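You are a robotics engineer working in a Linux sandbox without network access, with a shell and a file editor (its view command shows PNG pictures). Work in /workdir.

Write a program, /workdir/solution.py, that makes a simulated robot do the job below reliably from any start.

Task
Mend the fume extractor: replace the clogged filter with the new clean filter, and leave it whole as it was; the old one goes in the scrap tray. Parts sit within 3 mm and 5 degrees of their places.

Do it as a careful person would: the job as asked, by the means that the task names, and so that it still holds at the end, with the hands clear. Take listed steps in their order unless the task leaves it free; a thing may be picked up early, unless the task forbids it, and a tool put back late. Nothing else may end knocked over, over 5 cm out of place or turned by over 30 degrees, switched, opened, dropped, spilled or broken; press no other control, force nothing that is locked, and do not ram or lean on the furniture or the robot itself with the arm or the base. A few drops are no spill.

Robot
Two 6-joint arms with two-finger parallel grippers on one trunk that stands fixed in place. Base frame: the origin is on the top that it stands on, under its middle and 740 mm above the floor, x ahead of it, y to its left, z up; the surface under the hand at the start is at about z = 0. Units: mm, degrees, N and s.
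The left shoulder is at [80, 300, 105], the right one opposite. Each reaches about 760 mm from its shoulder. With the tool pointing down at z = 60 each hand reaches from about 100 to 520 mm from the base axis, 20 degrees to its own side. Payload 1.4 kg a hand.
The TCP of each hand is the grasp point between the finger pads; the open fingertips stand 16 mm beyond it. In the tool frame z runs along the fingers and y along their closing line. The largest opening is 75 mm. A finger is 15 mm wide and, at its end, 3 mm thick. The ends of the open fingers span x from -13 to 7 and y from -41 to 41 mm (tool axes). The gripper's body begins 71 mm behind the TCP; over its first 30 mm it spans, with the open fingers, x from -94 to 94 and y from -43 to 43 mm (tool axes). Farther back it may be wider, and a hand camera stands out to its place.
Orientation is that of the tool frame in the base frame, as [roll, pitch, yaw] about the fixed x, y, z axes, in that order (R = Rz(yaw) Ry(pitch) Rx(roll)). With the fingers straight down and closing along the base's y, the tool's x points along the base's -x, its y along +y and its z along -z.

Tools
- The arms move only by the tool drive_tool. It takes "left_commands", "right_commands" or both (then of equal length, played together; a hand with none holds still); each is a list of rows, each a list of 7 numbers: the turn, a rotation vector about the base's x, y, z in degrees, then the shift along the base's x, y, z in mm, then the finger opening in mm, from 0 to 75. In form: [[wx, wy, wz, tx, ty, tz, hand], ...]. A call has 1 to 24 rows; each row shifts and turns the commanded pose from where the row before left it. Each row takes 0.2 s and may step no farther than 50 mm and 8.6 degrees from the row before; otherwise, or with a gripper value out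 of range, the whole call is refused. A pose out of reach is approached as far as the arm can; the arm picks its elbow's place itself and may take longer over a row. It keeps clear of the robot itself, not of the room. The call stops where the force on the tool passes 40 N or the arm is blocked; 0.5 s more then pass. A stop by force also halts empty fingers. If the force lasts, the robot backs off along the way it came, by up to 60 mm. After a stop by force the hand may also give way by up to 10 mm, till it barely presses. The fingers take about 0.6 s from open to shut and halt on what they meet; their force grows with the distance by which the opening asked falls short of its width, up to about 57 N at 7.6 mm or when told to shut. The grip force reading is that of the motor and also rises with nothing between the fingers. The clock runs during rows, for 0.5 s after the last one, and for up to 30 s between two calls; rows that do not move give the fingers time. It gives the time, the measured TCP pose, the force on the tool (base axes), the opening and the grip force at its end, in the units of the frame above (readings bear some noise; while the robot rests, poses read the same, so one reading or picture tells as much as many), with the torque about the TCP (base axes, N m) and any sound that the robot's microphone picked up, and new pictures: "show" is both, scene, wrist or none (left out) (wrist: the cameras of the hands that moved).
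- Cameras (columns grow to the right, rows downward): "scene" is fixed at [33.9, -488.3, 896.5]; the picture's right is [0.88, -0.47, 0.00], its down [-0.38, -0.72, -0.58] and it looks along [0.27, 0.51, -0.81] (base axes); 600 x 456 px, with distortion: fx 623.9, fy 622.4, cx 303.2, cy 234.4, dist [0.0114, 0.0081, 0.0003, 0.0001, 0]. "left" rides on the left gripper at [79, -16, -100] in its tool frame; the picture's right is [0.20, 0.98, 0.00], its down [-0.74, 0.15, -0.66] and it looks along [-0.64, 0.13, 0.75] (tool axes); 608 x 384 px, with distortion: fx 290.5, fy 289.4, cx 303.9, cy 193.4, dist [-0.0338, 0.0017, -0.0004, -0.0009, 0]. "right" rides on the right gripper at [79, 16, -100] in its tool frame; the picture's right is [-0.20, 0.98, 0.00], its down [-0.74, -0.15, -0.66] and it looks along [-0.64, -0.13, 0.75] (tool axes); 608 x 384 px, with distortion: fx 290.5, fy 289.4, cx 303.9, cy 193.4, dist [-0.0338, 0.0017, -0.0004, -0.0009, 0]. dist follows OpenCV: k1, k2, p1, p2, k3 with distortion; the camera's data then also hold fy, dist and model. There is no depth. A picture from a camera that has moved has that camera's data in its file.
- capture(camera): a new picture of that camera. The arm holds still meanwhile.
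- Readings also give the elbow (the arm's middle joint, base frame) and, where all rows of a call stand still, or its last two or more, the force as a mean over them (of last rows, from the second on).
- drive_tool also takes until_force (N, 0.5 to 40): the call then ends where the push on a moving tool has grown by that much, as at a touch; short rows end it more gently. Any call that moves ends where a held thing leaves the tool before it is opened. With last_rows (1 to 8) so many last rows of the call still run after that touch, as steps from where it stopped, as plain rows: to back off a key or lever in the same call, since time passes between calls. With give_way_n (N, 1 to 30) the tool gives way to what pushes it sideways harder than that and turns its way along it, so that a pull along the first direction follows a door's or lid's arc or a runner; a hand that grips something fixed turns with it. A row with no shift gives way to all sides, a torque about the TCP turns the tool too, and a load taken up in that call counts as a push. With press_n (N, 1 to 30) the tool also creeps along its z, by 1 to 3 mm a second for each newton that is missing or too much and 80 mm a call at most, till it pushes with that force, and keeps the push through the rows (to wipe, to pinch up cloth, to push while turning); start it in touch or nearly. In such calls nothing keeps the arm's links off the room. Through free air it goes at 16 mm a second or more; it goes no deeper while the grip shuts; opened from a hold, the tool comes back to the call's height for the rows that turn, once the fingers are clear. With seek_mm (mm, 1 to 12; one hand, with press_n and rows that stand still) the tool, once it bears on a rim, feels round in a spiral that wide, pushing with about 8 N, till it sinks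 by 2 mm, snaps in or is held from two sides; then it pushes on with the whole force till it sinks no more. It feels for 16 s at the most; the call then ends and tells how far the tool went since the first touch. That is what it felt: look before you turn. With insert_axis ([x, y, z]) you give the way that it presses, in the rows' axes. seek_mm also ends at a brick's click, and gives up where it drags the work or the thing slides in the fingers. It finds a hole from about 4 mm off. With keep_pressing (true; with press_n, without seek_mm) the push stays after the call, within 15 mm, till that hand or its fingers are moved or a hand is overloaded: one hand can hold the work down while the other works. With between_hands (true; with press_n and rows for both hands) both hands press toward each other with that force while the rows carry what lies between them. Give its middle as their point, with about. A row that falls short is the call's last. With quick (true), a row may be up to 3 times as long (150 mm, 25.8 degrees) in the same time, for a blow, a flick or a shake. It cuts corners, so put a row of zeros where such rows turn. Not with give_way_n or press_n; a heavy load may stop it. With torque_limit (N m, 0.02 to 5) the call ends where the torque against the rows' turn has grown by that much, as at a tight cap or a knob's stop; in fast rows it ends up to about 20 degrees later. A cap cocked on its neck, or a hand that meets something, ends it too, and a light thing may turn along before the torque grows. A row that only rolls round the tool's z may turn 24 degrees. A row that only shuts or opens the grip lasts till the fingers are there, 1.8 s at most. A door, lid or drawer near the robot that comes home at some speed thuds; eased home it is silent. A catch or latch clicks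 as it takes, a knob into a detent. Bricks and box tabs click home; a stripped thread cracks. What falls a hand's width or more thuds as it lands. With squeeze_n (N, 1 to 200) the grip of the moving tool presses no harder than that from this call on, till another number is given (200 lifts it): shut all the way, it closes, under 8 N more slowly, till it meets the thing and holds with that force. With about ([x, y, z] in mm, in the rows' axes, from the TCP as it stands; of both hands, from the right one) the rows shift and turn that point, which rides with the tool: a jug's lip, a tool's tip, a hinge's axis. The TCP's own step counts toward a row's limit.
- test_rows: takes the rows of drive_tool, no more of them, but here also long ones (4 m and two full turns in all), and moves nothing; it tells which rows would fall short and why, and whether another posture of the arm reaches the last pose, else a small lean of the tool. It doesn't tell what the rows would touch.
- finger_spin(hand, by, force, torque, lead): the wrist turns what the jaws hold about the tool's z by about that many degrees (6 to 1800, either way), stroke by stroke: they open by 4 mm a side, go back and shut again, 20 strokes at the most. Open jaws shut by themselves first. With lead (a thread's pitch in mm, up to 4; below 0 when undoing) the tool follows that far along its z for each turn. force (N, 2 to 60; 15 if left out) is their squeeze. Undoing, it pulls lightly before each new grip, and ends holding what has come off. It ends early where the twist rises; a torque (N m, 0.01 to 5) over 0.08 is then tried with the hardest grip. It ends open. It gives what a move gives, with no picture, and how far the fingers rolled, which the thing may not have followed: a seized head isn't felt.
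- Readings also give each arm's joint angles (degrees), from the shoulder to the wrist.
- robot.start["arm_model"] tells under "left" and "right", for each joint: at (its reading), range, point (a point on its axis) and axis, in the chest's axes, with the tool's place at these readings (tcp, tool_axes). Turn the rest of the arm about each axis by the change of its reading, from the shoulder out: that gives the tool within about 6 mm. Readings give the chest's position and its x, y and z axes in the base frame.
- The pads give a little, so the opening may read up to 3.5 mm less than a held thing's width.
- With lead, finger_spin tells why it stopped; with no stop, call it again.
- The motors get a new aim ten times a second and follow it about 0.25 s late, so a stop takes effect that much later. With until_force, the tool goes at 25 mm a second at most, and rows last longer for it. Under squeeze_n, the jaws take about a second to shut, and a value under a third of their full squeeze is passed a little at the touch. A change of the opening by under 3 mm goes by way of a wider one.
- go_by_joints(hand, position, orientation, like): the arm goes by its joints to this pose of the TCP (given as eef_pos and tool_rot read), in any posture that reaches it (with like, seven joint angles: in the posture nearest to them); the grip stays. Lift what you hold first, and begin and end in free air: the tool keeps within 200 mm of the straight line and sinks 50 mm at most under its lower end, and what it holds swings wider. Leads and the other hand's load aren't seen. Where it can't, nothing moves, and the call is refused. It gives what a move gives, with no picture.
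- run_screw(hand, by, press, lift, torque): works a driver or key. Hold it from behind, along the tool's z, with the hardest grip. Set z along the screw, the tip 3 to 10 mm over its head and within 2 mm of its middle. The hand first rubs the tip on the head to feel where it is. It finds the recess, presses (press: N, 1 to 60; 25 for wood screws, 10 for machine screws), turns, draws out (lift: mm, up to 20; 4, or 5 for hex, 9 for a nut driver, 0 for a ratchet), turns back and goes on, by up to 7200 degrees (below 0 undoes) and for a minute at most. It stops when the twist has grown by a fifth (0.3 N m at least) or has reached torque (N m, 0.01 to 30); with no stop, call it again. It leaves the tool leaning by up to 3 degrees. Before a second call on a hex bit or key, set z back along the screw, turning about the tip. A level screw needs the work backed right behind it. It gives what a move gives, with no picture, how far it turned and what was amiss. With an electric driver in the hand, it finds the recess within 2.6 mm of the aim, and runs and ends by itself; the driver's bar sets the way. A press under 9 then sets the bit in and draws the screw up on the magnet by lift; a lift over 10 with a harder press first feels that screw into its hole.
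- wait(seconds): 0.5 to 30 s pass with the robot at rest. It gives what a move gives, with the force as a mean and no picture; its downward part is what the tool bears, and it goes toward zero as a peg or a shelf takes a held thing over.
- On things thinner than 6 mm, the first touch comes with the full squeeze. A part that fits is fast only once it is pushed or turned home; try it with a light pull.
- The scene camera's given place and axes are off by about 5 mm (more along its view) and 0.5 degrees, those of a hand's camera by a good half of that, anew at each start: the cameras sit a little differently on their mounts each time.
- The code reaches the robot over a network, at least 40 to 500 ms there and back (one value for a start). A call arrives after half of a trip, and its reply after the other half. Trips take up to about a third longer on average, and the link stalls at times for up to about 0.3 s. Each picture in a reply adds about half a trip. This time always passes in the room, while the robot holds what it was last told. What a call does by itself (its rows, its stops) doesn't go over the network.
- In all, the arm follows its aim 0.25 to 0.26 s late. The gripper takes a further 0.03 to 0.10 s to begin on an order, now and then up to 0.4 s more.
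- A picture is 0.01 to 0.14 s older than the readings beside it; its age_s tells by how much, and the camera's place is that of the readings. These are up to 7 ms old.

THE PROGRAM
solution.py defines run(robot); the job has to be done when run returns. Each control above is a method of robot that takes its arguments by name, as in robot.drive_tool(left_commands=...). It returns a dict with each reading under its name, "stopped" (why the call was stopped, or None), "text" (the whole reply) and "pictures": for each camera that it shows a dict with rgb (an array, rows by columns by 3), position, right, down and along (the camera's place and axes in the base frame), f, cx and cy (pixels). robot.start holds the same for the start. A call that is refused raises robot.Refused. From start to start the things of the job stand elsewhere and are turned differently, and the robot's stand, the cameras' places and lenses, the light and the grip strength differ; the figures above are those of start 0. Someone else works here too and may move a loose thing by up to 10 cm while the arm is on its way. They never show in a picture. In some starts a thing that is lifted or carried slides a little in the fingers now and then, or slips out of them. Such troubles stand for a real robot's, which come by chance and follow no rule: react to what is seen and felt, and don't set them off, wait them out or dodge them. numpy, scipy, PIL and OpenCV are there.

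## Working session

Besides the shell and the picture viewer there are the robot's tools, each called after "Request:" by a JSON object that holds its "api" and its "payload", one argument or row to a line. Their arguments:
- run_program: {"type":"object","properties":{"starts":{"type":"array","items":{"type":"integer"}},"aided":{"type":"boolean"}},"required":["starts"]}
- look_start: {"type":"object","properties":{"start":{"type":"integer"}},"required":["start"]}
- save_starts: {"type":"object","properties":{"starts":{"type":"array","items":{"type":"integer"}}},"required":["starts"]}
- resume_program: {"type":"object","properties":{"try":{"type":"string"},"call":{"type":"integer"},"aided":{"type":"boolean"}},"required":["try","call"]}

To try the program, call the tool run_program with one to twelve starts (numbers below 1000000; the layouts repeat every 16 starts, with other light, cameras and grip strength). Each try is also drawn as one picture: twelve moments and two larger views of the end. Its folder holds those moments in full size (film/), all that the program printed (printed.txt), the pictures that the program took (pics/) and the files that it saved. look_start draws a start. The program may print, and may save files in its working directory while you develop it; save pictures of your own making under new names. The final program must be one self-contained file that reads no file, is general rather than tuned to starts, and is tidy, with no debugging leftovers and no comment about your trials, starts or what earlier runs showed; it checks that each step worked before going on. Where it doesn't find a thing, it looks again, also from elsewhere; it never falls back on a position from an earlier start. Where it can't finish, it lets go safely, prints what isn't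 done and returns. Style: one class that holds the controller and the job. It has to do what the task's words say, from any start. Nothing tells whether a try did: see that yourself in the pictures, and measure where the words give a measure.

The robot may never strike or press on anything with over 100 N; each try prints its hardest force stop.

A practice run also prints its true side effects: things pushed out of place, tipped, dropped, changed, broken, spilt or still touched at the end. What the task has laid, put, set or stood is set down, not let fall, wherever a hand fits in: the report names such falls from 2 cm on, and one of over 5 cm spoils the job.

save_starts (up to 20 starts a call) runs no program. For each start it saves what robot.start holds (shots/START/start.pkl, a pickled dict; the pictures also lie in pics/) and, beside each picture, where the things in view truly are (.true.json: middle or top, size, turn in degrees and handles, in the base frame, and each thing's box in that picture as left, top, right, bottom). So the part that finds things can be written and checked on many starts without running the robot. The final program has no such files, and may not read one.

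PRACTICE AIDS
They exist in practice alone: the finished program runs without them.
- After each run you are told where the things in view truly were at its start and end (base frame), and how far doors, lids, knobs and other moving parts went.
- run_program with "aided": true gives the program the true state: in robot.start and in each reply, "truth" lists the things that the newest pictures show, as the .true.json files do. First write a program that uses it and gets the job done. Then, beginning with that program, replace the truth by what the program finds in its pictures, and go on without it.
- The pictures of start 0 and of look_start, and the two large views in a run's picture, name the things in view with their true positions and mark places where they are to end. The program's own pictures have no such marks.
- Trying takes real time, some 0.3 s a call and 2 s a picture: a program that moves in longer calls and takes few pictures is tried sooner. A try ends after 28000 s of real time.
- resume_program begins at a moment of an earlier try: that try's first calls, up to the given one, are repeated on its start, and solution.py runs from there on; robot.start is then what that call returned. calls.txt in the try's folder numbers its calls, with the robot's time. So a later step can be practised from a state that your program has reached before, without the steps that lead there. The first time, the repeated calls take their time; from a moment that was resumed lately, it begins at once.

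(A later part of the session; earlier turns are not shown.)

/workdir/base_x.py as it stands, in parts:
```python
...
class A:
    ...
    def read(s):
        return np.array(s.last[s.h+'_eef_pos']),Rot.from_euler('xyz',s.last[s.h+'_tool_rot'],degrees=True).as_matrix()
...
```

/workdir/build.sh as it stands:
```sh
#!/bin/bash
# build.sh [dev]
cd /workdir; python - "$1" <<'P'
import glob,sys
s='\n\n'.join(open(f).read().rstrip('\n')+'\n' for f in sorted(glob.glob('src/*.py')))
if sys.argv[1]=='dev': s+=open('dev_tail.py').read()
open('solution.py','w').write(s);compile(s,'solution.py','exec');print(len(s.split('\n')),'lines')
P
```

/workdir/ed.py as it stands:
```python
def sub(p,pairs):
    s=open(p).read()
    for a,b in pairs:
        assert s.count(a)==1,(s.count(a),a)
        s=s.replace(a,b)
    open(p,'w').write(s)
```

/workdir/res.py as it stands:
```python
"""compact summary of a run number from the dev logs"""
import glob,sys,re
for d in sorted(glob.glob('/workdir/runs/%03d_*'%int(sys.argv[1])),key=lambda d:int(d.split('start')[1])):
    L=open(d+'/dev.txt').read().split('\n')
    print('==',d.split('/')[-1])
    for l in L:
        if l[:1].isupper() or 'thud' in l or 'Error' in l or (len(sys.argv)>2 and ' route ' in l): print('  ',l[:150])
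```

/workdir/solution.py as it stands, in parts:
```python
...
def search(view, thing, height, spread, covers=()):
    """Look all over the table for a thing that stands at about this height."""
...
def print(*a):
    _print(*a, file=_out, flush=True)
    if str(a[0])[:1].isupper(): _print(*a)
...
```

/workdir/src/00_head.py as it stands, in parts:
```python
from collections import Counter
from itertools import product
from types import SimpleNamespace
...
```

Request:
{"api": "run_program", "payload": {
  "starts": [212,213,214,215,300,301,302,303,304,305,306,307]
}}

```text
start 212: the program ran to its end; ended at 208 s after 112 calls; force stops 0; side effects: none; picture: runs/018_start212/film.png
truly, at the start (base frame, mm): fume extractor middle [319.0, 18.0, 46.0], turned -107.0 degrees; clean filter middle [267.0, 249.0, 22.0], turned -21.0 degrees; intake grille middle [319.0, 18.0, 100.0], turned -107.0 degrees; clogged filter middle [319.0, 18.0, 67.0], turned -107.0 degrees; scrap top [368.0, -218.0, 4.0], turned -93.0 degrees; scrap tray middle [368.0, -218.0, 14.0], turned -93.0 degrees; blue parts board middle [306.0, 232.0, 5.0], turned -101.0 degrees; orange t-shirt middle [464.0, -559.0, 39.0], its own corners (two of the hem, then the upper outer ends) [[440.0, -499.0, 5.0], [487.0, -550.0, 5.0], [454.0, -667.0, 5.0], [425.0, -584.0, 5.0]], the middle of its top edge [443.0, -575.0, 81.0], 17% lying open; washing basket middle [372.0, -578.0, 43.0], turned -90.0 degrees; extractor leaflet middle [591.0, 34.0, 133.0], turned -89.0 degrees; green t-shirt middle [257.0, -588.0, 39.0], its own corners (two of the hem, then the upper outer ends) [[338.0, -593.0, 6.0], [262.0, -611.0, 5.0], [241.0, -490.0, 5.0], [318.0, -661.0, 7.0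]], the middle of its top edge [165.0, -535.0, 6.0], 17% lying open
truly, at the end (base frame, mm): fume extractor middle [319.0, 18.0, 46.0], turned -107.0 degrees; clean filter middle [318.0, 18.0, 67.0], turned -107.0 degrees; intake grille middle [319.0, 18.0, 100.0], turned -107.0 degrees; clogged filter middle [366.0, -224.0, 21.0], turned -93.0 degrees; scrap top [368.0, -218.0, 4.0], turned -93.0 degrees; blue parts board middle [306.0, 232.0, 5.0], turned -101.0 degrees; scrap tray middle [368.0, -218.0, 14.0], turned -93.0 degrees; green t-shirt middle [257.0, -588.0, 39.0], its own corners (two of the hem, then the upper outer ends) [[338.0, -593.0, 6.0], [262.0, -611.0, 5.0], [241.0, -490.0, 5.0], [318.0, -661.0, 7.0]], the middle of its top edge [165.0, -535.0, 6.0], 17% lying open; washing basket middle [372.0, -578.0, 43.0], turned -90.0 degrees; orange t-shirt middle [464.0, -559.0, 39.0], its own corners (two of the hem, then the upper outer ends) [[440.0, -499.0, 5.0], [487.0, -550.0, 5.0], [454.0, -667.0, 5.0], [425.0, -584.0, 5.0]], the middle of its top edge [443.0, -575.0, 81.0], 17% lying open
Trying again: the clean filter is not where it was.
The filter is changed.

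start 213: the program ran to its end; ended at 194 s after 118 calls; force stops 0; side effects: none; picture: runs/018_start213/film.png
truly, at the start (base frame, mm): fume extractor middle [376.0, 58.0, 46.0], turned -112.0 degrees; clean filter middle [370.0, 326.0, 22.0], turned -117.0 degrees; intake grille middle [376.0, 58.0, 100.0], turned -112.0 degrees; clogged filter middle [376.0, 58.0, 67.0], turned -112.0 degrees; scrap top [354.0, -234.0, 4.0], turned -60.0 degrees; blue parts board middle [348.0, 345.0, 5.0], turned -97.0 degrees; scrap tray middle [354.0, -234.0, 14.0], turned -60.0 degrees; washing basket middle [422.0, -528.0, 43.0], turned -90.0 degrees; orange t-shirt middle [514.0, -509.0, 39.0], its own corners (two of the hem, then the upper outer ends) [[490.0, -449.0, 5.0], [537.0, -500.0, 5.0], [504.0, -617.0, 5.0], [475.0, -534.0, 5.0]], the middle of its top edge [493.0, -525.0, 81.0], 17% lying open; green t-shirt middle [307.0, -538.0, 39.0], its own corners (two of the hem, then the upper outer ends) [[388.0, -543.0, 6.0], [312.0, -561.0, 5.0], [291.0, -440.0, 5.0], [368.0, -611.0, 7.0]], the middle of its top edge [215.0, -485.0, 6.0], 17% lying open; extractor leaflet middle [637.0, 75.0, 133.0], turned -92.0 degrees; green plug middle [193.0, 645.0, 6.0], turned 90.0 degrees; orange plug middle [235.0, 680.0, 6.0], turned 90.0 degrees
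truly, at the end (base frame, mm): fume extractor middle [376.0, 58.0, 46.0], turned -112.0 degrees; clean filter middle [376.0, 59.0, 67.0], turned -112.0 degrees; intake grille middle [376.0, 58.0, 100.0], turned -112.0 degrees; clogged filter middle [355.0, -232.0, 21.0], turned 120.0 degrees; scrap top [354.0, -234.0, 4.0], turned -60.0 degrees; blue parts board middle [348.0, 345.0, 5.0], turned -97.0 degrees; scrap tray middle [354.0, -234.0, 14.0], turned -60.0 degrees; green t-shirt middle [307.0, -538.0, 39.0], its own corners (two of the hem, then the upper outer ends) [[388.0, -543.0, 6.0], [312.0, -561.0, 5.0], [291.0, -440.0, 5.0], [368.0, -611.0, 7.0]], the middle of its top edge [215.0, -485.0, 6.0], 17% lying open; washing basket middle [422.0, -528.0, 43.0], turned -90.0 degrees; orange t-shirt middle [514.0, -509.0, 39.0], its own corners (two of the hem, then the upper outer ends) [[490.0, -449.0, 5.0], [537.0, -500.0, 5.0], [504.0, -617.0, 5.0], [475.0, -534.0, 5.0]], the middle of its top edge [493.0, -525.0, 81.0], 17% lying open; blue plug middle [319.0, 640.0, 6.0], turned 90.0 degrees; green plug middle [193.0, 645.0, 6.0], turned 90.0 degrees; orange plug middle [235.0, 680.0, 6.0], turned 90.0 degrees
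The filter is changed.

start 214: the program ran to its end; ended at 194 s after 110 calls; force stops 0; side effects: none; picture: runs/018_start214/film.png
truly, at the start (base frame, mm): fume extractor middle [301.0, -102.0, 46.0], turned -100.0 degrees; clean filter middle [277.0, 243.0, 22.0], turned -3.0 degrees; intake grille middle [301.0, -102.0, 100.0], turned -100.0 degrees; scrap top [283.0, -306.0, 4.0], turned -74.0 degrees; blue parts board middle [315.0, 258.0, 5.0], turned -88.0 degrees; scrap tray middle [283.0, -306.0, 14.0], turned -74.0 degrees; blue plug middle [269.0, 540.0, 6.0], turned 90.0 degrees; extractor leaflet middle [591.0, -35.0, 133.0], turned -92.0 degrees; red plug middle [227.0, 552.0, 6.0], turned 90.0 degrees; orange t-shirt middle [464.0, -609.0, 39.0], its own corners (two of the hem, then the upper outer ends) [[440.0, -549.0, 5.0], [487.0, -600.0, 5.0], [454.0, -717.0, 5.0], [425.0, -634.0, 5.0]], the middle of its top edge [443.0, -625.0, 81.0], 17% lying open; washing basket middle [372.0, -628.0, 43.0], turned -90.0 degrees; orange plug middle [185.0, 580.0, 6.0], turned 90.0 degrees; green plug middle [143.0, 545.0, 6.0], turned 90.0 degrees; green t-shirt middle [257.0, -638.0, 39.0], its own corners (two of the hem, then the upper outer ends) [[338.0, -643.0, 6.0], [262.0, -661.0, 5.0], [241.0, -540.0, 5.0], [318.0, -711.0, 7.0]], the middle of its top edge [165.0, -585.0, 6.0], 17% lying open; grey parts board middle [340.0, 212.0, -283.0], turned -90.0 degrees; white plug middle [101.0, 569.0, 6.0], turned 90.0 degrees
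truly, at the end (base frame, mm): fume extractor middle [301.0, -102.0, 46.0], turned -100.0 degrees; clean filter middle [301.0, -102.0, 67.0], turned -100.0 degrees; intake grille middle [301.0, -102.0, 100.0], turned -100.0 degrees; clogged filter middle [281.0, -305.0, 21.0], turned 106.0 degrees; scrap top [283.0, -306.0, 4.0], turned -74.0 degrees; scrap tray middle [283.0, -306.0, 14.0], turned -74.0 degrees; blue parts board middle [315.0, 258.0, 5.0], turned -88.0 degrees; blue plug middle [269.0, 540.0, 6.0], turned 90.0 degrees; red plug middle [227.0, 552.0, 6.0], turned 90.0 degrees; green plug middle [143.0, 545.0, 6.0], turned 90.0 degrees; orange plug middle [185.0, 580.0, 6.0], turned 90.0 degrees; white plug middle [101.0, 569.0, 6.0], turned 90.0 degrees; green t-shirt middle [257.0, -638.0, 39.0], its own corners (two of the hem, then the upper outer ends) [[338.0, -643.0, 6.0], [262.0, -661.0, 5.0], [241.0, -540.0, 5.0], [318.0, -711.0, 7.0]], the middle of its top edge [165.0, -585.0, 6.0], 17% lying open; washing basket middle [372.0, -628.0, 43.0], turned -90.0 degrees; orange t-shirt middle [464.0, -609.0, 39.0], its own corners (two of the hem, then the upper outer ends) [[440.0, -549.0, 5.0], [487.0, -600.0, 5.0], [454.0, -717.0, 5.0], [425.0, -634.0, 5.0]], the middle of its top edge [443.0, -625.0, 81.0], 17% lying open
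The filter is changed.

start 215: the program ran to its end; ended at 205 s after 123 calls; force stops 0; side effects: none; picture: runs/018_start215/film.png
truly, at the start (base frame, mm): fume extractor middle [293.0, -83.0, 46.0], turned -67.0 degrees; clean filter middle [284.0, 280.0, 22.0], turned -113.0 degrees; intake grille middle [293.0, -83.0, 100.0], turned -67.0 degrees; clogged filter middle [293.0, -83.0, 67.0], turned -67.0 degrees; scrap top [367.0, -323.0, 4.0], turned -68.0 degrees; scrap tray middle [367.0, -323.0, 14.0], turned -68.0 degrees; blue parts board middle [350.0, 252.0, 5.0], turned -113.0 degrees; blue plug middle [319.0, 540.0, 6.0], turned 90.0 degrees; red plug middle [277.0, 552.0, 6.0], turned 90.0 degrees; extractor leaflet middle [629.0, -91.0, 133.0], turned -90.0 degrees; green plug middle [193.0, 545.0, 6.0], turned 90.0 degrees; orange t-shirt middle [514.0, -609.0, 39.0], its own corners (two of the hem, then the upper outer ends) [[490.0, -549.0, 5.0], [537.0, -600.0, 5.0], [504.0, -717.0, 5.0], [475.0, -634.0, 5.0]], the middle of its top edge [493.0, -625.0, 81.0], 17% lying open; orange plug middle [235.0, 580.0, 6.0], turned 90.0 degrees; washing basket middle [422.0, -628.0, 43.0], turned -90.0 degrees; green t-shirt middle [307.0, -638.0, 39.0], its own corners (two of the hem, then the upper outer ends) [[388.0, -643.0, 6.0], [312.0, -661.0, 5.0], [291.0, -540.0, 5.0], [368.0, -711.0, 7.0]], the middle of its top edge [215.0, -585.0, 6.0], 17% lying open
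truly, at the end (base frame, mm): fume extractor middle [293.0, -83.0, 46.0], turned -67.0 degrees; clean filter middle [292.0, -83.0, 67.0], turned 113.0 degrees; intake grille middle [293.0, -83.0, 100.0], turned -67.0 degrees; clogged filter middle [365.0, -323.0, 21.0], turned 111.0 degrees; scrap top [367.0, -323.0, 4.0], turned -68.0 degrees; scrap tray middle [367.0, -323.0, 14.0], turned -68.0 degrees; blue parts board middle [350.0, 252.0, 5.0], turned -113.0 degrees; green plug middle [193.0, 545.0, 6.0], turned 90.0 degrees; red plug middle [277.0, 552.0, 6.0], turned 90.0 degrees; blue plug middle [319.0, 540.0, 6.0], turned 90.0 degrees; orange plug middle [235.0, 580.0, 6.0], turned 90.0 degrees; green t-shirt middle [307.0, -638.0, 39.0], its own corners (two of the hem, then the upper outer ends) [[388.0, -643.0, 6.0], [312.0, -661.0, 5.0], [291.0, -540.0, 5.0], [368.0, -711.0, 7.0]], the middle of its top edge [215.0, -585.0, 6.0], 17% lying open; washing basket middle [422.0, -628.0, 43.0], turned -90.0 degrees; orange t-shirt middle [514.0, -609.0, 39.0], its own corners (two of the hem, then the upper outer ends) [[490.0, -549.0, 5.0], [537.0, -600.0, 5.0], [504.0, -717.0, 5.0], [475.0, -634.0, 5.0]], the middle of its top edge [493.0, -625.0, 81.0], 17% lying open
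The filter is changed.

start 300: the program ran to its end; ended at 244 s after 128 calls; force stops 0; side effects: none; picture: runs/018_start300/film.png
truly, at the start (base frame, mm): fume extractor middle [372.0, -125.0, 46.0], turned -103.0 degrees; clean filter middle [342.0, 217.0, 22.0], turned 88.0 degrees; intake grille middle [372.0, -125.0, 100.0], turned -103.0 degrees; clogged filter middle [372.0, -125.0, 67.0], turned -103.0 degrees; scrap top [364.0, -363.0, 4.0], turned -75.0 degrees; scrap tray middle [364.0, -363.0, 14.0], turned -75.0 degrees; blue parts board middle [348.0, 197.0, 5.0], turned -109.0 degrees; blue plug middle [319.0, 490.0, 6.0], turned 90.0 degrees; red plug middle [277.0, 502.0, 6.0], turned 90.0 degrees; orange plug middle [235.0, 530.0, 6.0], turned 90.0 degrees; green plug middle [193.0, 495.0, 6.0], turned 90.0 degrees; extractor leaflet middle [645.0, -96.0, 133.0], turned -89.0 degrees; white plug middle [151.0, 519.0, 6.0], turned 90.0 degrees; orange t-shirt middle [514.0, -659.0, 39.0], its own corners (two of the hem, then the upper outer ends) [[490.0, -599.0, 5.0], [537.0, -650.0, 5.0], [504.0, -767.0, 5.0], [475.0, -684.0, 5.0]], the middle of its top edge [493.0, -675.0, 81.0], 17% lying open; washing basket middle [422.0, -678.0, 43.0], turned -90.0 degrees; green t-shirt middle [307.0, -688.0, 39.0], its own corners (two of the hem, then the upper outer ends) [[388.0, -693.0, 6.0], [312.0, -711.0, 5.0], [291.0, -590.0, 5.0], [368.0, -761.0, 7.0]], the middle of its top edge [215.0, -635.0, 6.0], 17% lying open
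truly, at the end (base frame, mm): fume extractor middle [372.0, -125.0, 46.0], turned -103.0 degrees; clean filter middle [372.0, -126.0, 67.0], turned -103.0 degrees; intake grille middle [372.0, -125.0, 100.0], turned -103.0 degrees; clogged filter middle [362.0, -361.0, 21.0], turned 105.0 degrees; scrap top [364.0, -363.0, 4.0], turned -75.0 degrees; scrap tray middle [364.0, -363.0, 14.0], turned -75.0 degrees; green plug middle [193.0, 495.0, 6.0], turned 90.0 degrees; red plug middle [277.0, 502.0, 6.0], turned 90.0 degrees; blue plug middle [319.0, 490.0, 6.0], turned 90.0 degrees; orange plug middle [235.0, 530.0, 6.0], turned 90.0 degrees; blue parts board middle [348.0, 197.0, 5.0], turned -109.0 degrees; white plug middle [151.0, 519.0, 6.0], turned 90.0 degrees; green t-shirt middle [307.0, -688.0, 39.0], its own corners (two of the hem, then the upper outer ends) [[388.0, -693.0, 6.0], [312.0, -711.0, 5.0], [291.0, -590.0, 5.0], [368.0, -761.0, 7.0]], the middle of its top edge [215.0, -635.0, 6.0], 17% lying open; washing basket middle [422.0, -678.0, 43.0], turned -90.0 degrees; orange t-shirt middle [514.0, -659.0, 39.0], its own corners (two of the hem, then the upper outer ends) [[490.0, -599.0, 5.0], [537.0, -650.0, 5.0], [504.0, -767.0, 5.0], [475.0, -684.0, 5.0]], the middle of its top edge [493.0, -675.0, 81.0], 17% lying open
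Trying again: the clean filter has moved.
The filter is changed.

start 301: the program ran to its end; ended at 200 s after 112 calls; force stops 0; side effects: none; picture: runs/018_start301/film.png
truly, at the start (base frame, mm): fume extractor middle [277.0, -96.0, 46.0], turned -79.0 degrees; clean filter middle [356.0, 177.0, 22.0], turned 95.0 degrees; intake grille middle [277.0, -96.0, 100.0], turned -79.0 degrees; clogged filter middle [277.0, -96.0, 67.0], turned -79.0 degrees; scrap top [375.0, -315.0, 4.0], turned -88.0 degrees; scrap tray middle [375.0, -315.0, 14.0], turned -88.0 degrees; blue parts board middle [341.0, 187.0, 5.0], turned -98.0 degrees; blue plug middle [319.0, 540.0, 6.0], turned 90.0 degrees; red plug middle [277.0, 552.0, 6.0], turned 90.0 degrees; extractor leaflet middle [645.0, -72.0, 133.0], turned -89.0 degrees; green plug middle [193.0, 545.0, 6.0], turned 90.0 degrees; orange t-shirt middle [514.0, -609.0, 39.0], its own corners (two of the hem, then the upper outer ends) [[490.0, -549.0, 5.0], [537.0, -600.0, 5.0], [504.0, -717.0, 5.0], [475.0, -634.0, 5.0]], the middle of its top edge [493.0, -625.0, 81.0], 17% lying open; orange plug middle [235.0, 580.0, 6.0], turned 90.0 degrees; washing basket middle [422.0, -628.0, 43.0], turned -90.0 degrees; green t-shirt middle [307.0, -638.0, 39.0], its own corners (two of the hem, then the upper outer ends) [[388.0, -643.0, 6.0], [312.0, -661.0, 5.0], [291.0, -540.0, 5.0], [368.0, -711.0, 7.0]], the middle of its top edge [215.0, -585.0, 6.0], 17% lying open
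truly, at the end (base frame, mm): fume extractor middle [276.0, -96.0, 46.0], turned -79.0 degrees; clean filter middle [275.0, -96.0, 67.0], turned 101.0 degrees; intake grille middle [276.0, -96.0, 100.0], turned -79.0 degrees; clogged filter middle [375.0, -320.0, 21.0], turned -88.0 degrees; scrap top [375.0, -315.0, 4.0], turned -88.0 degrees; scrap tray middle [375.0, -315.0, 14.0], turned -88.0 degrees; blue parts board middle [341.0, 187.0, 5.0], turned -98.0 degrees; green plug middle [193.0, 545.0, 6.0], turned 90.0 degrees; blue plug middle [319.0, 540.0, 6.0], turned 90.0 degrees; red plug middle [277.0, 552.0, 6.0], turned 90.0 degrees; orange plug middle [235.0, 580.0, 6.0], turned 90.0 degrees; green t-shirt middle [307.0, -638.0, 39.0], its own corners (two of the hem, then the upper outer ends) [[388.0, -643.0, 6.0], [312.0, -661.0, 5.0], [291.0, -540.0, 5.0], [368.0, -711.0, 7.0]], the middle of its top edge [215.0, -585.0, 6.0], 17% lying open; washing basket middle [422.0, -628.0, 43.0], turned -90.0 degrees; orange t-shirt middle [514.0, -609.0, 39.0], its own corners (two of the hem, then the upper outer ends) [[490.0, -549.0, 5.0], [537.0, -600.0, 5.0], [504.0, -717.0, 5.0], [475.0, -634.0, 5.0]], the middle of its top edge [493.0, -625.0, 81.0], 17% lying open
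The filter is changed.

start 302: the program ran to its end; ended at 191 s after 119 calls; force stops 0; side effects: none; picture: runs/018_start302/film.png
truly, at the start (base frame, mm): fume extractor middle [334.0, 54.0, 46.0], turned -27.0 degrees; clean filter middle [284.0, 333.0, 22.0], turned -73.0 degrees; intake grille middle [334.0, 54.0, 100.0], turned -27.0 degrees; clogged filter middle [334.0, 54.0, 67.0], turned -27.0 degrees; blue parts board middle [353.0, 354.0, 5.0], turned -73.0 degrees; scrap tray middle [348.0, -166.0, 14.0], turned -89.0 degrees; washing basket middle [422.0, -528.0, 43.0], turned -90.0 degrees; orange t-shirt middle [514.0, -509.0, 39.0], its own corners (two of the hem, then the upper outer ends) [[490.0, -449.0, 5.0], [537.0, -500.0, 5.0], [504.0, -617.0, 5.0], [475.0, -534.0, 5.0]], the middle of its top edge [493.0, -525.0, 81.0], 17% lying open; green t-shirt middle [307.0, -538.0, 39.0], its own corners (two of the hem, then the upper outer ends) [[388.0, -543.0, 6.0], [312.0, -561.0, 5.0], [291.0, -440.0, 5.0], [368.0, -611.0, 7.0]], the middle of its top edge [215.0, -485.0, 6.0], 17% lying open; extractor leaflet middle [624.0, -34.0, 133.0], turned -84.0 degrees; blue plug middle [319.0, 640.0, 6.0], turned 90.0 degrees
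truly, at the end (base frame, mm): fume extractor middle [334.0, 54.0, 46.0], turned -27.0 degrees; clean filter middle [334.0, 55.0, 67.0], turned 153.0 degrees; intake grille middle [334.0, 54.0, 100.0], turned -27.0 degrees; clogged filter middle [340.0, -161.0, 21.0], turned 0.0 degrees; scrap top [348.0, -166.0, 4.0], turned -89.0 degrees; blue parts board middle [353.0, 354.0, 5.0], turned -73.0 degrees; green t-shirt middle [307.0, -538.0, 39.0], its own corners (two of the hem, then the upper outer ends) [[388.0, -543.0, 6.0], [312.0, -561.0, 5.0], [291.0, -440.0, 5.0], [368.0, -611.0, 7.0]], the middle of its top edge [215.0, -485.0, 6.0], 17% lying open; scrap tray middle [348.0, -166.0, 14.0], turned -89.0 degrees; washing basket middle [422.0, -528.0, 43.0], turned -90.0 degrees; orange t-shirt middle [514.0, -509.0, 39.0], its own corners (two of the hem, then the upper outer ends) [[490.0, -449.0, 5.0], [537.0, -500.0, 5.0], [504.0, -617.0, 5.0], [475.0, -534.0, 5.0]], the middle of its top edge [493.0, -525.0, 81.0], 17% lying open; red plug middle [277.0, 652.0, 6.0], turned 90.0 degrees; orange plug middle [235.0, 680.0, 6.0], turned 90.0 degrees; white plug middle [151.0, 669.0, 6.0], turned 90.0 degrees
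The filter is changed.

start 303: the program ran to its end; ended at 202 s after 134 calls; force stops 0; side effects: none; picture: runs/018_start303/film.png
truly, at the start (base frame, mm): fume extractor middle [361.0, -32.0, 46.0], turned -58.0 degrees; clean filter middle [312.0, 231.0, 22.0], turned -109.0 degrees; intake grille middle [361.0, -32.0, 100.0], turned -58.0 degrees; clogged filter middle [361.0, -32.0, 67.0], turned -58.0 degrees; scrap top [346.0, -280.0, 4.0], turned -94.0 degrees; scrap tray middle [346.0, -280.0, 14.0], turned -94.0 degrees; blue parts board middle [310.0, 236.0, 5.0], turned -88.0 degrees; extractor leaflet middle [584.0, -107.0, 133.0], turned -88.0 degrees; orange t-shirt middle [464.0, -609.0, 39.0], its own corners (two of the hem, then the upper outer ends) [[440.0, -549.0, 5.0], [487.0, -600.0, 5.0], [454.0, -717.0, 5.0], [425.0, -634.0, 5.0]], the middle of its top edge [443.0, -625.0, 81.0], 17% lying open; washing basket middle [372.0, -628.0, 43.0], turned -90.0 degrees; green t-shirt middle [257.0, -638.0, 39.0], its own corners (two of the hem, then the upper outer ends) [[338.0, -643.0, 6.0], [262.0, -661.0, 5.0], [241.0, -540.0, 5.0], [318.0, -711.0, 7.0]], the middle of its top edge [165.0, -585.0, 6.0], 17% lying open
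truly, at the end (base frame, mm): fume extractor middle [361.0, -32.0, 46.0], turned -58.0 degrees; clean filter middle [362.0, -32.0, 67.0], turned 122.0 degrees; intake grille middle [361.0, -32.0, 100.0], turned -58.0 degrees; clogged filter middle [351.0, -276.0, 21.0], turned -95.0 degrees; scrap top [346.0, -280.0, 4.0], turned -94.0 degrees; scrap tray middle [346.0, -280.0, 14.0], turned -94.0 degrees; blue parts board middle [310.0, 236.0, 5.0], turned -88.0 degrees; green t-shirt middle [257.0, -638.0, 39.0], its own corners (two of the hem, then the upper outer ends) [[338.0, -643.0, 6.0], [262.0, -661.0, 5.0], [241.0, -540.0, 5.0], [318.0, -711.0, 7.0]], the middle of its top edge [165.0, -585.0, 6.0], 17% lying open; washing basket middle [372.0, -628.0, 43.0], turned -90.0 degrees; orange t-shirt middle [464.0, -609.0, 39.0], its own corners (two of the hem, then the upper outer ends) [[440.0, -549.0, 5.0], [487.0, -600.0, 5.0], [454.0, -717.0, 5.0], [425.0, -634.0, 5.0]], the middle of its top edge [443.0, -625.0, 81.0], 17% lying open; extractor leaflet middle [584.0, -107.0, 133.0], turned -88.0 degrees
The filter is changed.

start 304: the program ran to its end; ended at 197 s after 124 calls; force stops 0; side effects: none; picture: runs/018_start304/film.png
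truly, at the start (base frame, mm): fume extractor middle [255.0, -29.0, 46.0], turned -53.0 degrees; clean filter middle [452.0, 73.0, 17.0], turned -29.0 degrees; intake grille middle [255.0, -29.0, 100.0], turned -53.0 degrees; scrap top [387.0, -239.0, 4.0], turned -96.0 degrees; blue parts board middle [359.0, 285.0, 5.0], turned -98.0 degrees; scrap tray middle [387.0, -239.0, 14.0], turned -96.0 degrees; orange t-shirt middle [514.0, -559.0, 39.0], its own corners (two of the hem, then the upper outer ends) [[490.0, -499.0, 5.0], [537.0, -550.0, 5.0], [504.0, -667.0, 5.0], [475.0, -584.0, 5.0]], the middle of its top edge [493.0, -575.0, 81.0], 17% lying open; washing basket middle [422.0, -578.0, 43.0], turned -90.0 degrees; green t-shirt middle [307.0, -588.0, 39.0], its own corners (two of the hem, then the upper outer ends) [[388.0, -593.0, 6.0], [312.0, -611.0, 5.0], [291.0, -490.0, 5.0], [368.0, -661.0, 7.0]], the middle of its top edge [215.0, -535.0, 6.0], 17% lying open; blue plug middle [319.0, 590.0, 6.0], turned 90.0 degrees; red plug middle [277.0, 602.0, 6.0], turned 90.0 degrees; extractor leaflet middle [638.0, -12.0, 133.0], turned -89.0 degrees; green plug middle [193.0, 595.0, 6.0], turned 90.0 degrees; brown kit box inner wall middle [264.0, 87.0, -163.0], turned to 0.0 degrees (shut 90.0, open 0.0); orange plug middle [235.0, 630.0, 6.0], turned 90.0 degrees; relay middle [412.0, 291.0, -274.0], turned -90.0 degrees
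truly, at the end (base frame, mm): fume extractor middle [255.0, -29.0, 46.0], turned -53.0 degrees; clean filter middle [256.0, -28.0, 67.0], turned -53.0 degrees; intake grille middle [255.0, -29.0, 100.0], turned -53.0 degrees; clogged filter middle [387.0, -236.0, 21.0], turned -97.0 degrees; scrap top [387.0, -239.0, 4.0], turned -96.0 degrees; blue parts board middle [359.0, 285.0, 5.0], turned -98.0 degrees; scrap tray middle [387.0, -239.0, 14.0], turned -96.0 degrees; green t-shirt middle [307.0, -588.0, 39.0], its own corners (two of the hem, then the upper outer ends) [[388.0, -593.0, 6.0], [312.0, -611.0, 5.0], [291.0, -490.0, 5.0], [368.0, -661.0, 7.0]], the middle of its top edge [215.0, -535.0, 6.0], 17% lying open; blue plug middle [319.0, 590.0, 6.0], turned 90.0 degrees; green plug middle [193.0, 595.0, 6.0], turned 90.0 degrees; red plug middle [277.0, 602.0, 6.0], turned 90.0 degrees; orange plug middle [235.0, 630.0, 6.0], turned 90.0 degrees; washing basket middle [422.0, -578.0, 43.0], turned -90.0 degrees; white plug middle [151.0, 619.0, 6.0], turned 90.0 degrees; orange t-shirt middle [514.0, -559.0, 39.0], its own corners (two of the hem, then the upper outer ends) [[490.0, -499.0, 5.0], [537.0, -550.0, 5.0], [504.0, -667.0, 5.0], [475.0, -584.0, 5.0]], the middle of its top edge [493.0, -575.0, 81.0], 17% lying open; brown kit box inner wall middle [264.0, 87.0, -163.0], turned to 0.0 degrees (shut 90.0, open 0.0)
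truly, parts that move: brown kit box inner wall turns from 90 (shut) to 0 (open) degrees: 0 at the start, 0 to 0 on the way, 0 at the end
The filter is changed.

start 305: the program ran to its end; ended at 185 s after 133 calls; force stops 0; side effects: none; picture: runs/018_start305/film.png
truly, at the start (base frame, mm): fume extractor middle [342.0, -13.0, 46.0], turned -131.0 degrees; clean filter middle [264.0, 223.0, 22.0], turned -44.0 degrees; intake grille middle [342.0, -13.0, 100.0], turned -131.0 degrees; clogged filter middle [342.0, -13.0, 67.0], turned -131.0 degrees; scrap top [265.0, -298.0, 4.0], turned -109.0 degrees; blue parts board middle [319.0, 216.0, 5.0], turned -89.0 degrees; scrap tray middle [265.0, -298.0, 14.0], turned -109.0 degrees; blue plug middle [269.0, 540.0, 6.0], turned 90.0 degrees; extractor leaflet middle [593.0, -43.0, 133.0], turned -91.0 degrees; red plug middle [227.0, 552.0, 6.0], turned 90.0 degrees; orange t-shirt middle [464.0, -609.0, 39.0], its own corners (two of the hem, then the upper outer ends) [[440.0, -549.0, 5.0], [487.0, -600.0, 5.0], [454.0, -717.0, 5.0], [425.0, -634.0, 5.0]], the middle of its top edge [443.0, -625.0, 81.0], 17% lying open; washing basket middle [372.0, -628.0, 43.0], turned -90.0 degrees; orange plug middle [185.0, 580.0, 6.0], turned 90.0 degrees; green plug middle [143.0, 545.0, 6.0], turned 90.0 degrees; green t-shirt middle [257.0, -638.0, 39.0], its own corners (two of the hem, then the upper outer ends) [[338.0, -643.0, 6.0], [262.0, -661.0, 5.0], [241.0, -540.0, 5.0], [318.0, -711.0, 7.0]], the middle of its top edge [165.0, -585.0, 6.0], 17% lying open; white plug middle [101.0, 569.0, 6.0], turned 90.0 degrees
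truly, at the end (base frame, mm): fume extractor middle [342.0, -13.0, 46.0], turned -131.0 degrees; clean filter middle [342.0, -14.0, 67.0], turned -131.0 degrees; intake grille middle [342.0, -13.0, 100.0], turned -131.0 degrees; clogged filter middle [264.0, -300.0, 21.0], turned -110.0 degrees; scrap top [265.0, -298.0, 4.0], turned -109.0 degrees; scrap tray middle [265.0, -298.0, 14.0], turned -109.0 degrees; blue parts board middle [319.0, 216.0, 5.0], turned -89.0 degrees; blue plug middle [269.0, 540.0, 6.0], turned 90.0 degrees; red plug middle [227.0, 552.0, 6.0], turned 90.0 degrees; green plug middle [143.0, 545.0, 6.0], turned 90.0 degrees; orange plug middle [185.0, 580.0, 6.0], turned 90.0 degrees; white plug middle [101.0, 569.0, 6.0], turned 90.0 degrees; green t-shirt middle [257.0, -638.0, 39.0], its own corners (two of the hem, then the upper outer ends) [[338.0, -643.0, 6.0], [262.0, -661.0, 5.0], [241.0, -540.0, 5.0], [318.0, -711.0, 7.0]], the middle of its top edge [165.0, -585.0, 6.0], 17% lying open; washing basket middle [372.0, -628.0, 43.0], turned -90.0 degrees; orange t-shirt middle [464.0, -609.0, 39.0], its own corners (two of the hem, then the upper outer ends) [[440.0, -549.0, 5.0], [487.0, -600.0, 5.0], [454.0, -717.0, 5.0], [425.0, -634.0, 5.0]], the middle of its top edge [443.0, -625.0, 81.0], 17% lying open; extractor leaflet middle [593.0, -43.0, 133.0], turned -91.0 degrees
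The filter is changed.

start 306: the program ran to its end; ended at 191 s after 118 calls; force stops 0; side effects: none; picture: runs/018_start306/film.png
truly, at the start (base frame, mm): fume extractor middle [200.0, -11.0, 46.0], turned -129.0 degrees; clean filter middle [267.0, 283.0, 22.0], turned -99.0 degrees; intake grille middle [200.0, -11.0, 100.0], turned -129.0 degrees; clogged filter middle [200.0, -11.0, 67.0], turned -129.0 degrees; scrap top [346.0, -258.0, 4.0], turned -89.0 degrees; scrap tray middle [346.0, -258.0, 14.0], turned -89.0 degrees; blue parts board middle [310.0, 308.0, 5.0], turned -81.0 degrees; extractor leaflet middle [578.0, 85.0, 133.0], turned -90.0 degrees; orange t-shirt middle [464.0, -559.0, 39.0], its own corners (two of the hem, then the upper outer ends) [[440.0, -499.0, 5.0], [487.0, -550.0, 5.0], [454.0, -667.0, 5.0], [425.0, -584.0, 5.0]], the middle of its top edge [443.0, -575.0, 81.0], 17% lying open; washing basket middle [372.0, -578.0, 43.0], turned -90.0 degrees; green t-shirt middle [257.0, -588.0, 39.0], its own corners (two of the hem, then the upper outer ends) [[338.0, -593.0, 6.0], [262.0, -611.0, 5.0], [241.0, -490.0, 5.0], [318.0, -661.0, 7.0]], the middle of its top edge [165.0, -535.0, 6.0], 17% lying open; blue plug middle [269.0, 590.0, 6.0], turned 90.0 degrees
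truly, at the end (base frame, mm): fume extractor middle [200.0, -11.0, 46.0], turned -129.0 degrees; clean filter middle [201.0, -11.0, 67.0], turned -129.0 degrees; intake grille middle [200.0, -11.0, 100.0], turned -129.0 degrees; clogged filter middle [343.0, -263.0, 21.0], turned -89.0 degrees; scrap top [346.0, -258.0, 4.0], turned -89.0 degrees; blue parts board middle [310.0, 308.0, 5.0], turned -81.0 degrees; scrap tray middle [346.0, -258.0, 14.0], turned -89.0 degrees; green t-shirt middle [257.0, -588.0, 39.0], its own corners (two of the hem, then the upper outer ends) [[338.0, -593.0, 6.0], [262.0, -611.0, 5.0], [241.0, -490.0, 5.0], [318.0, -661.0, 7.0]], the middle of its top edge [165.0, -535.0, 6.0], 17% lying open; blue plug middle [269.0, 590.0, 6.0], turned 90.0 degrees; washing basket middle [372.0, -578.0, 43.0], turned -90.0 degrees; orange t-shirt middle [464.0, -559.0, 39.0], its own corners (two of the hem, then the upper outer ends) [[440.0, -499.0, 5.0], [487.0, -550.0, 5.0], [454.0, -667.0, 5.0], [425.0, -584.0, 5.0]], the middle of its top edge [443.0, -575.0, 81.0], 17% lying open; extractor leaflet middle [578.0, 85.0, 133.0], turned -90.0 degrees
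The filter is changed.

start 307: the program ran to its end; ended at 194 s after 103 calls; force stops 0; side effects: none; picture: runs/018_start307/film.png
truly, at the start (base frame, mm): fume extractor middle [271.0, -9.0, 46.0], turned -84.0 degrees; clean filter middle [230.0, 347.0, 22.0], turned -88.0 degrees; intake grille middle [271.0, -9.0, 100.0], turned -84.0 degrees; clogged filter middle [271.0, -9.0, 67.0], turned -84.0 degrees; scrap top [303.0, -239.0, 4.0], turned -70.0 degrees; blue parts board middle [302.0, 350.0, 5.0], turned -88.0 degrees; scrap tray middle [303.0, -239.0, 14.0], turned -70.0 degrees; orange t-shirt middle [464.0, -509.0, 39.0], its own corners (two of the hem, then the upper outer ends) [[440.0, -449.0, 5.0], [487.0, -500.0, 5.0], [454.0, -617.0, 5.0], [425.0, -534.0, 5.0]], the middle of its top edge [443.0, -525.0, 81.0], 17% lying open; washing basket middle [372.0, -528.0, 43.0], turned -90.0 degrees; green t-shirt middle [257.0, -538.0, 39.0], its own corners (two of the hem, then the upper outer ends) [[338.0, -543.0, 6.0], [262.0, -561.0, 5.0], [241.0, -440.0, 5.0], [318.0, -611.0, 7.0]], the middle of its top edge [165.0, -485.0, 6.0], 17% lying open; extractor leaflet middle [586.0, 15.0, 133.0], turned -89.0 degrees
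truly, at the end (base frame, mm): fume extractor middle [271.0, -9.0, 46.0], turned -84.0 degrees; clean filter middle [270.0, -8.0, 67.0], turned 96.0 degrees; intake grille middle [271.0, -9.0, 100.0], turned -83.0 degrees; clogged filter middle [302.0, -244.0, 21.0], turned -70.0 degrees; scrap top [303.0, -239.0, 4.0], turned -70.0 degrees; blue parts board middle [302.0, 350.0, 5.0], turned -88.0 degrees; scrap tray middle [303.0, -239.0, 14.0], turned -70.0 degrees; green t-shirt middle [257.0, -538.0, 39.0], its own corners (two of the hem, then the upper outer ends) [[338.0, -543.0, 6.0], [262.0, -561.0, 5.0], [241.0, -440.0, 5.0], [318.0, -611.0, 7.0]], the middle of its top edge [165.0, -485.0, 6.0], 17% lying open; washing basket middle [372.0, -528.0, 43.0], turned -90.0 degrees; orange t-shirt middle [464.0, -509.0, 39.0], its own corners (two of the hem, then the upper outer ends) [[440.0, -449.0, 5.0], [487.0, -500.0, 5.0], [454.0, -617.0, 5.0], [425.0, -534.0, 5.0]], the middle of its top edge [443.0, -525.0, 81.0], 17% lying open
The filter is changed.
```

```bash
cd /workdir; python res.py 18; grep -h -n -B3 -A6 "Trying again" runs/018_start212/dev.txt runs/018_start300/dev.txt | cut -c1-170; for d in runs/018_*; do echo $d $(grep -c snap $d/dev.txt) $(grep -c pop $d/dev.txt) $(grep -c "held changed" $d/dev.txt); done
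```

```text
== 018_start212
   Trying again: the clean filter is not where it was.
   The filter is changed.
== 018_start213
   The filter is changed.
== 018_start214
   The filter is changed.
== 018_start215
   The filter is changed.
== 018_start300
   Trying again: the clean filter has moved.
   The filter is changed.
== 018_start301
   The filter is changed.
== 018_start302
   The filter is changed.
== 018_start303
   The filter is changed.
== 018_start304
   The filter is changed.
== 018_start305
   The filter is changed.
== 018_start306
   The filter is changed.
== 018_start307
   The filter is changed.
31-  #51 t104 clean f s0.93 sc84 at [257.6 245.5   4.3] tilt 0.7 yaw 156.3 | tip [20.1 -0.2 61. ]
32-  cal left [ 0.  -0.1  0.4  1.9 -1.2  0.2] z 3.7 tilt 0.3 
33-#51 t104 route clean filter left pitch -8 value 10.5 goal [327.7  19.6  50. ] 74 True
34:Trying again: the clean filter is not where it was.
35-#56 t108 found clean filter [346.6 217.7   3. ] 159/0
36-#56 t108 route clean filter left pitch -8 value 8.4 goal [327.7  19.6  50. ] 74 True
37-  #58 t114 clean f s0.92 sc84 at [345.4 218.7   3.7] tilt 0.2 yaw 157.1 | tip [18.7  2.7 59.5]
38-  cal left [ 0.  -0.1  0.4  1.7 -1.2  0.2] z 3.3 tilt 0.1 
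39-#58 t114 route clean filter left pitch -8 value 10.5 goal [327.7  19.6  50. ] 74 True
40-  #60 t117 clean f s0.89 sc75 at [345.7 218.    3.3] tilt 0.1 yaw 157.0 | tip [ 1.1  0.5 28.3]
--
29-#47 t88 route clean filter left pitch 0 value 1.9 goal [181.2  58.1   0. ] 0 False
30-  #50 t101 clean f s0.90 sc76 at [337.1 224.9   0.7] tilt 4.9 yaw 90.0 | tip [-9.3 12.1 57.9]
31-  cal left [ 0.  -0.2 -0.4 -4.  -1.3 -0. ] z 4.2 tilt 0.1 
32:Trying again: the clean filter has moved.
33-#51 t101 route clean filter left pitch 0 value 1.9 goal [181.2  58.1   0. ] 0 False
34-  #53 t107 clean f s0.90 sc77 at [361.7 214.9   4.1] tilt 0.1 yaw 90.1 | tip [-22.9   0.9  59.9]
35-  cal left [ 0.  -0.1 -0.3 -4.2 -1.3 -0. ] z 3.2 tilt 0.0 
36-#54 t107 route clean filter left pitch 0 value 2.0 goal [181.2  58.1   0. ] 0 False
37-  #56 t113 clean f s0.86 sc73 at [362.8 215.6   3.3] tilt 0.2 yaw 90.2 | tip [-2.3  0.2 28.7]
38-  #58 t116 clean f s0.86 sc70 at [362.7 215.3   3.2] tilt 0.2 yaw 90.3 | tip [-0.1 -0.5 11.5]
runs/018_start212 1 1 1
runs/018_start213 1 1 0
runs/018_start214 1 1 1
runs/018_start215 1 1 1
runs/018_start300 1 1 0
runs/018_start301 1 1 0
runs/018_start302 1 1 1
runs/018_start303 1 1 1
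runs/018_start304 1 1 0
runs/018_start305 1 1 1
runs/018_start306 1 1 1
runs/018_start307 1 1 0
```

View /workdir/runs/018_start300/film.png

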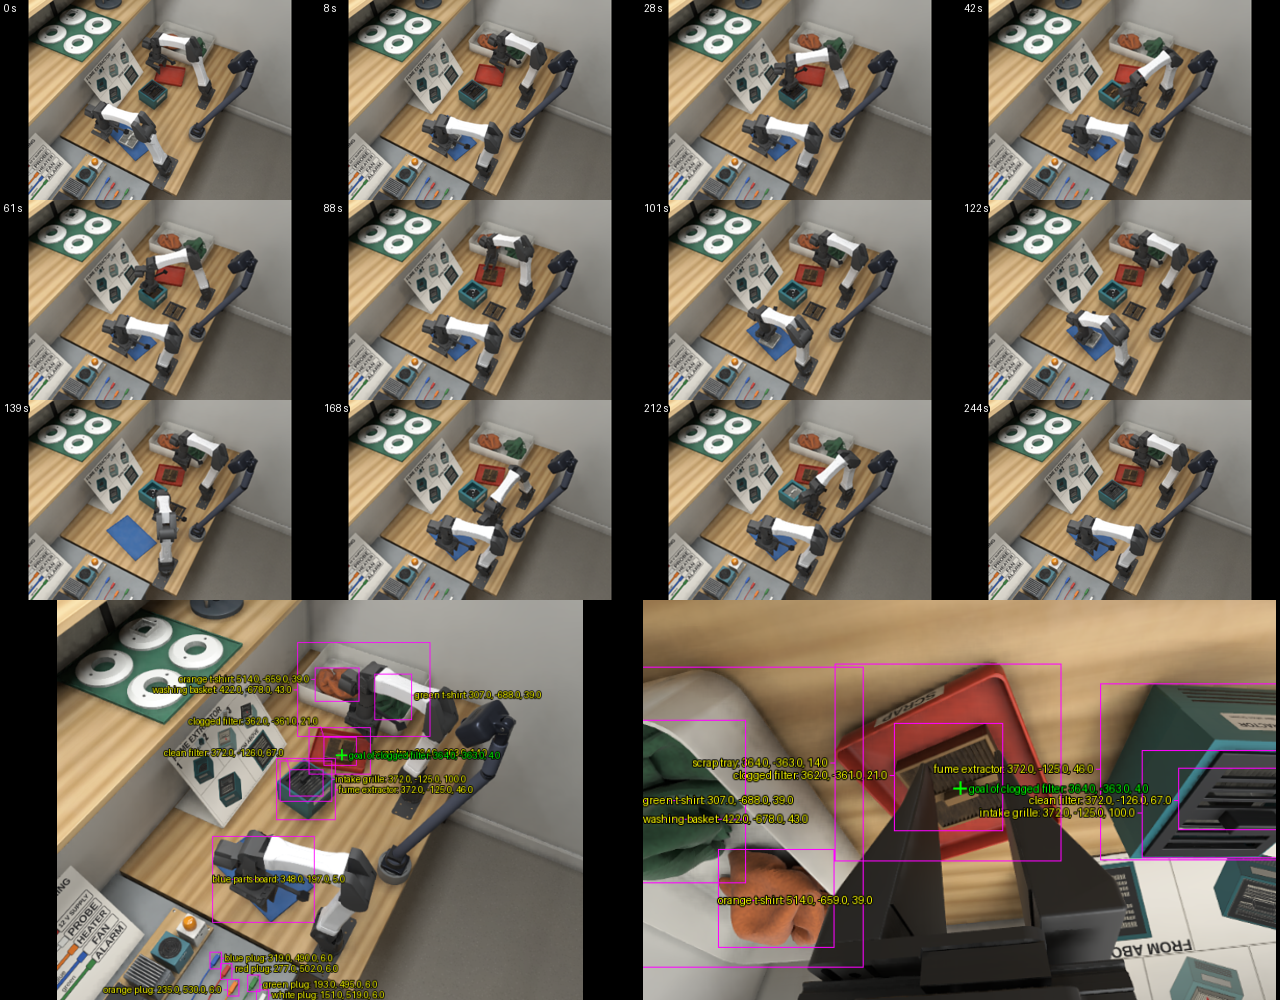

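```bash
cd /workdir && python - <<'P'
from ed import sub
sub('src/00_head.py',[("from collections import Counter\n",'"""Change the fume extractor\'s filter: grille off, clogged filter to the tray, clean filter in, grille on."""\n\nfrom collections import Counter\n')])
P
./build.sh && awk 'length>120' solution.py; python - <<'P'
import ast,re,collections
s=open('/workdir/solution.py').read(); t=ast.parse(s)
names=collections.Counter(re.findall(r'[A-Za-z_][A-Za-z_0-9]*',s))
defs=[]
for n in ast.walk(t):
    if isinstance(n,(ast.FunctionDef,ast.ClassDef)): defs.append(n.name)
    if isinstance(n,ast.Name) and isinstance(n.ctx,ast.Store): defs.append(n.id)
    if isinstance(n,ast.Attribute) and isinstance(n.ctx,ast.Store): defs.append(n.attr)
    if isinstance(n,ast.alias): defs.append(n.asname or n.name)
print('once only:',sorted({d for d in defs if names[d]<2}))
# unused locals / args
for f in ast.walk(t):
    if isinstance(f,ast.FunctionDef):
        st={n.id for n in ast.walk(f) if isinstance(n,ast.Name) and isinstance(n.ctx,ast.Store)}|{a.arg for a in f.args.args}
        ld={n.id for n in ast.walk(f) if isinstance(n,ast.Name) and isinstance(n.ctx,ast.Load)}
        u=st-ld-{'_','self'}
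        if u: print(f.name,u)
print([l for l in s.split('\n') if re.search(r'open\(|pickle|truth|start \d|trial run|debug|TODO',l)])
print(sum(isinstance(n,ast.ClassDef) for n in ast.walk(t)),'class')
P
head -14 solution.py; tail -5 solution.py; grep -n "print(" solution.py
```

```text
1220 lines
once only: ['__init__', 'run']
[]
1 class
"""Change the fume extractor's filter: grille off, clogged filter to the tray, clean filter in, grille on."""

from collections import Counter
from itertools import product
from types import SimpleNamespace

import cv2
import numpy as np
from numpy.linalg import inv, norm
from scipy import ndimage
from scipy.spatial.transform import Rotation


# ---------------------------------------------------------------- geometry
        print("Not done: " + "; ".join(step[0] for step in steps) if steps else "The filter is changed.")


def run(robot):
    FilterChange(robot).work()
1181:                print(f"Trying again: {trouble}.")
1207:            print(f"Before starting: {trouble}.")
1215:        print("Not done: " + "; ".join(step[0] for step in steps) if steps else "The filter is changed.")
```

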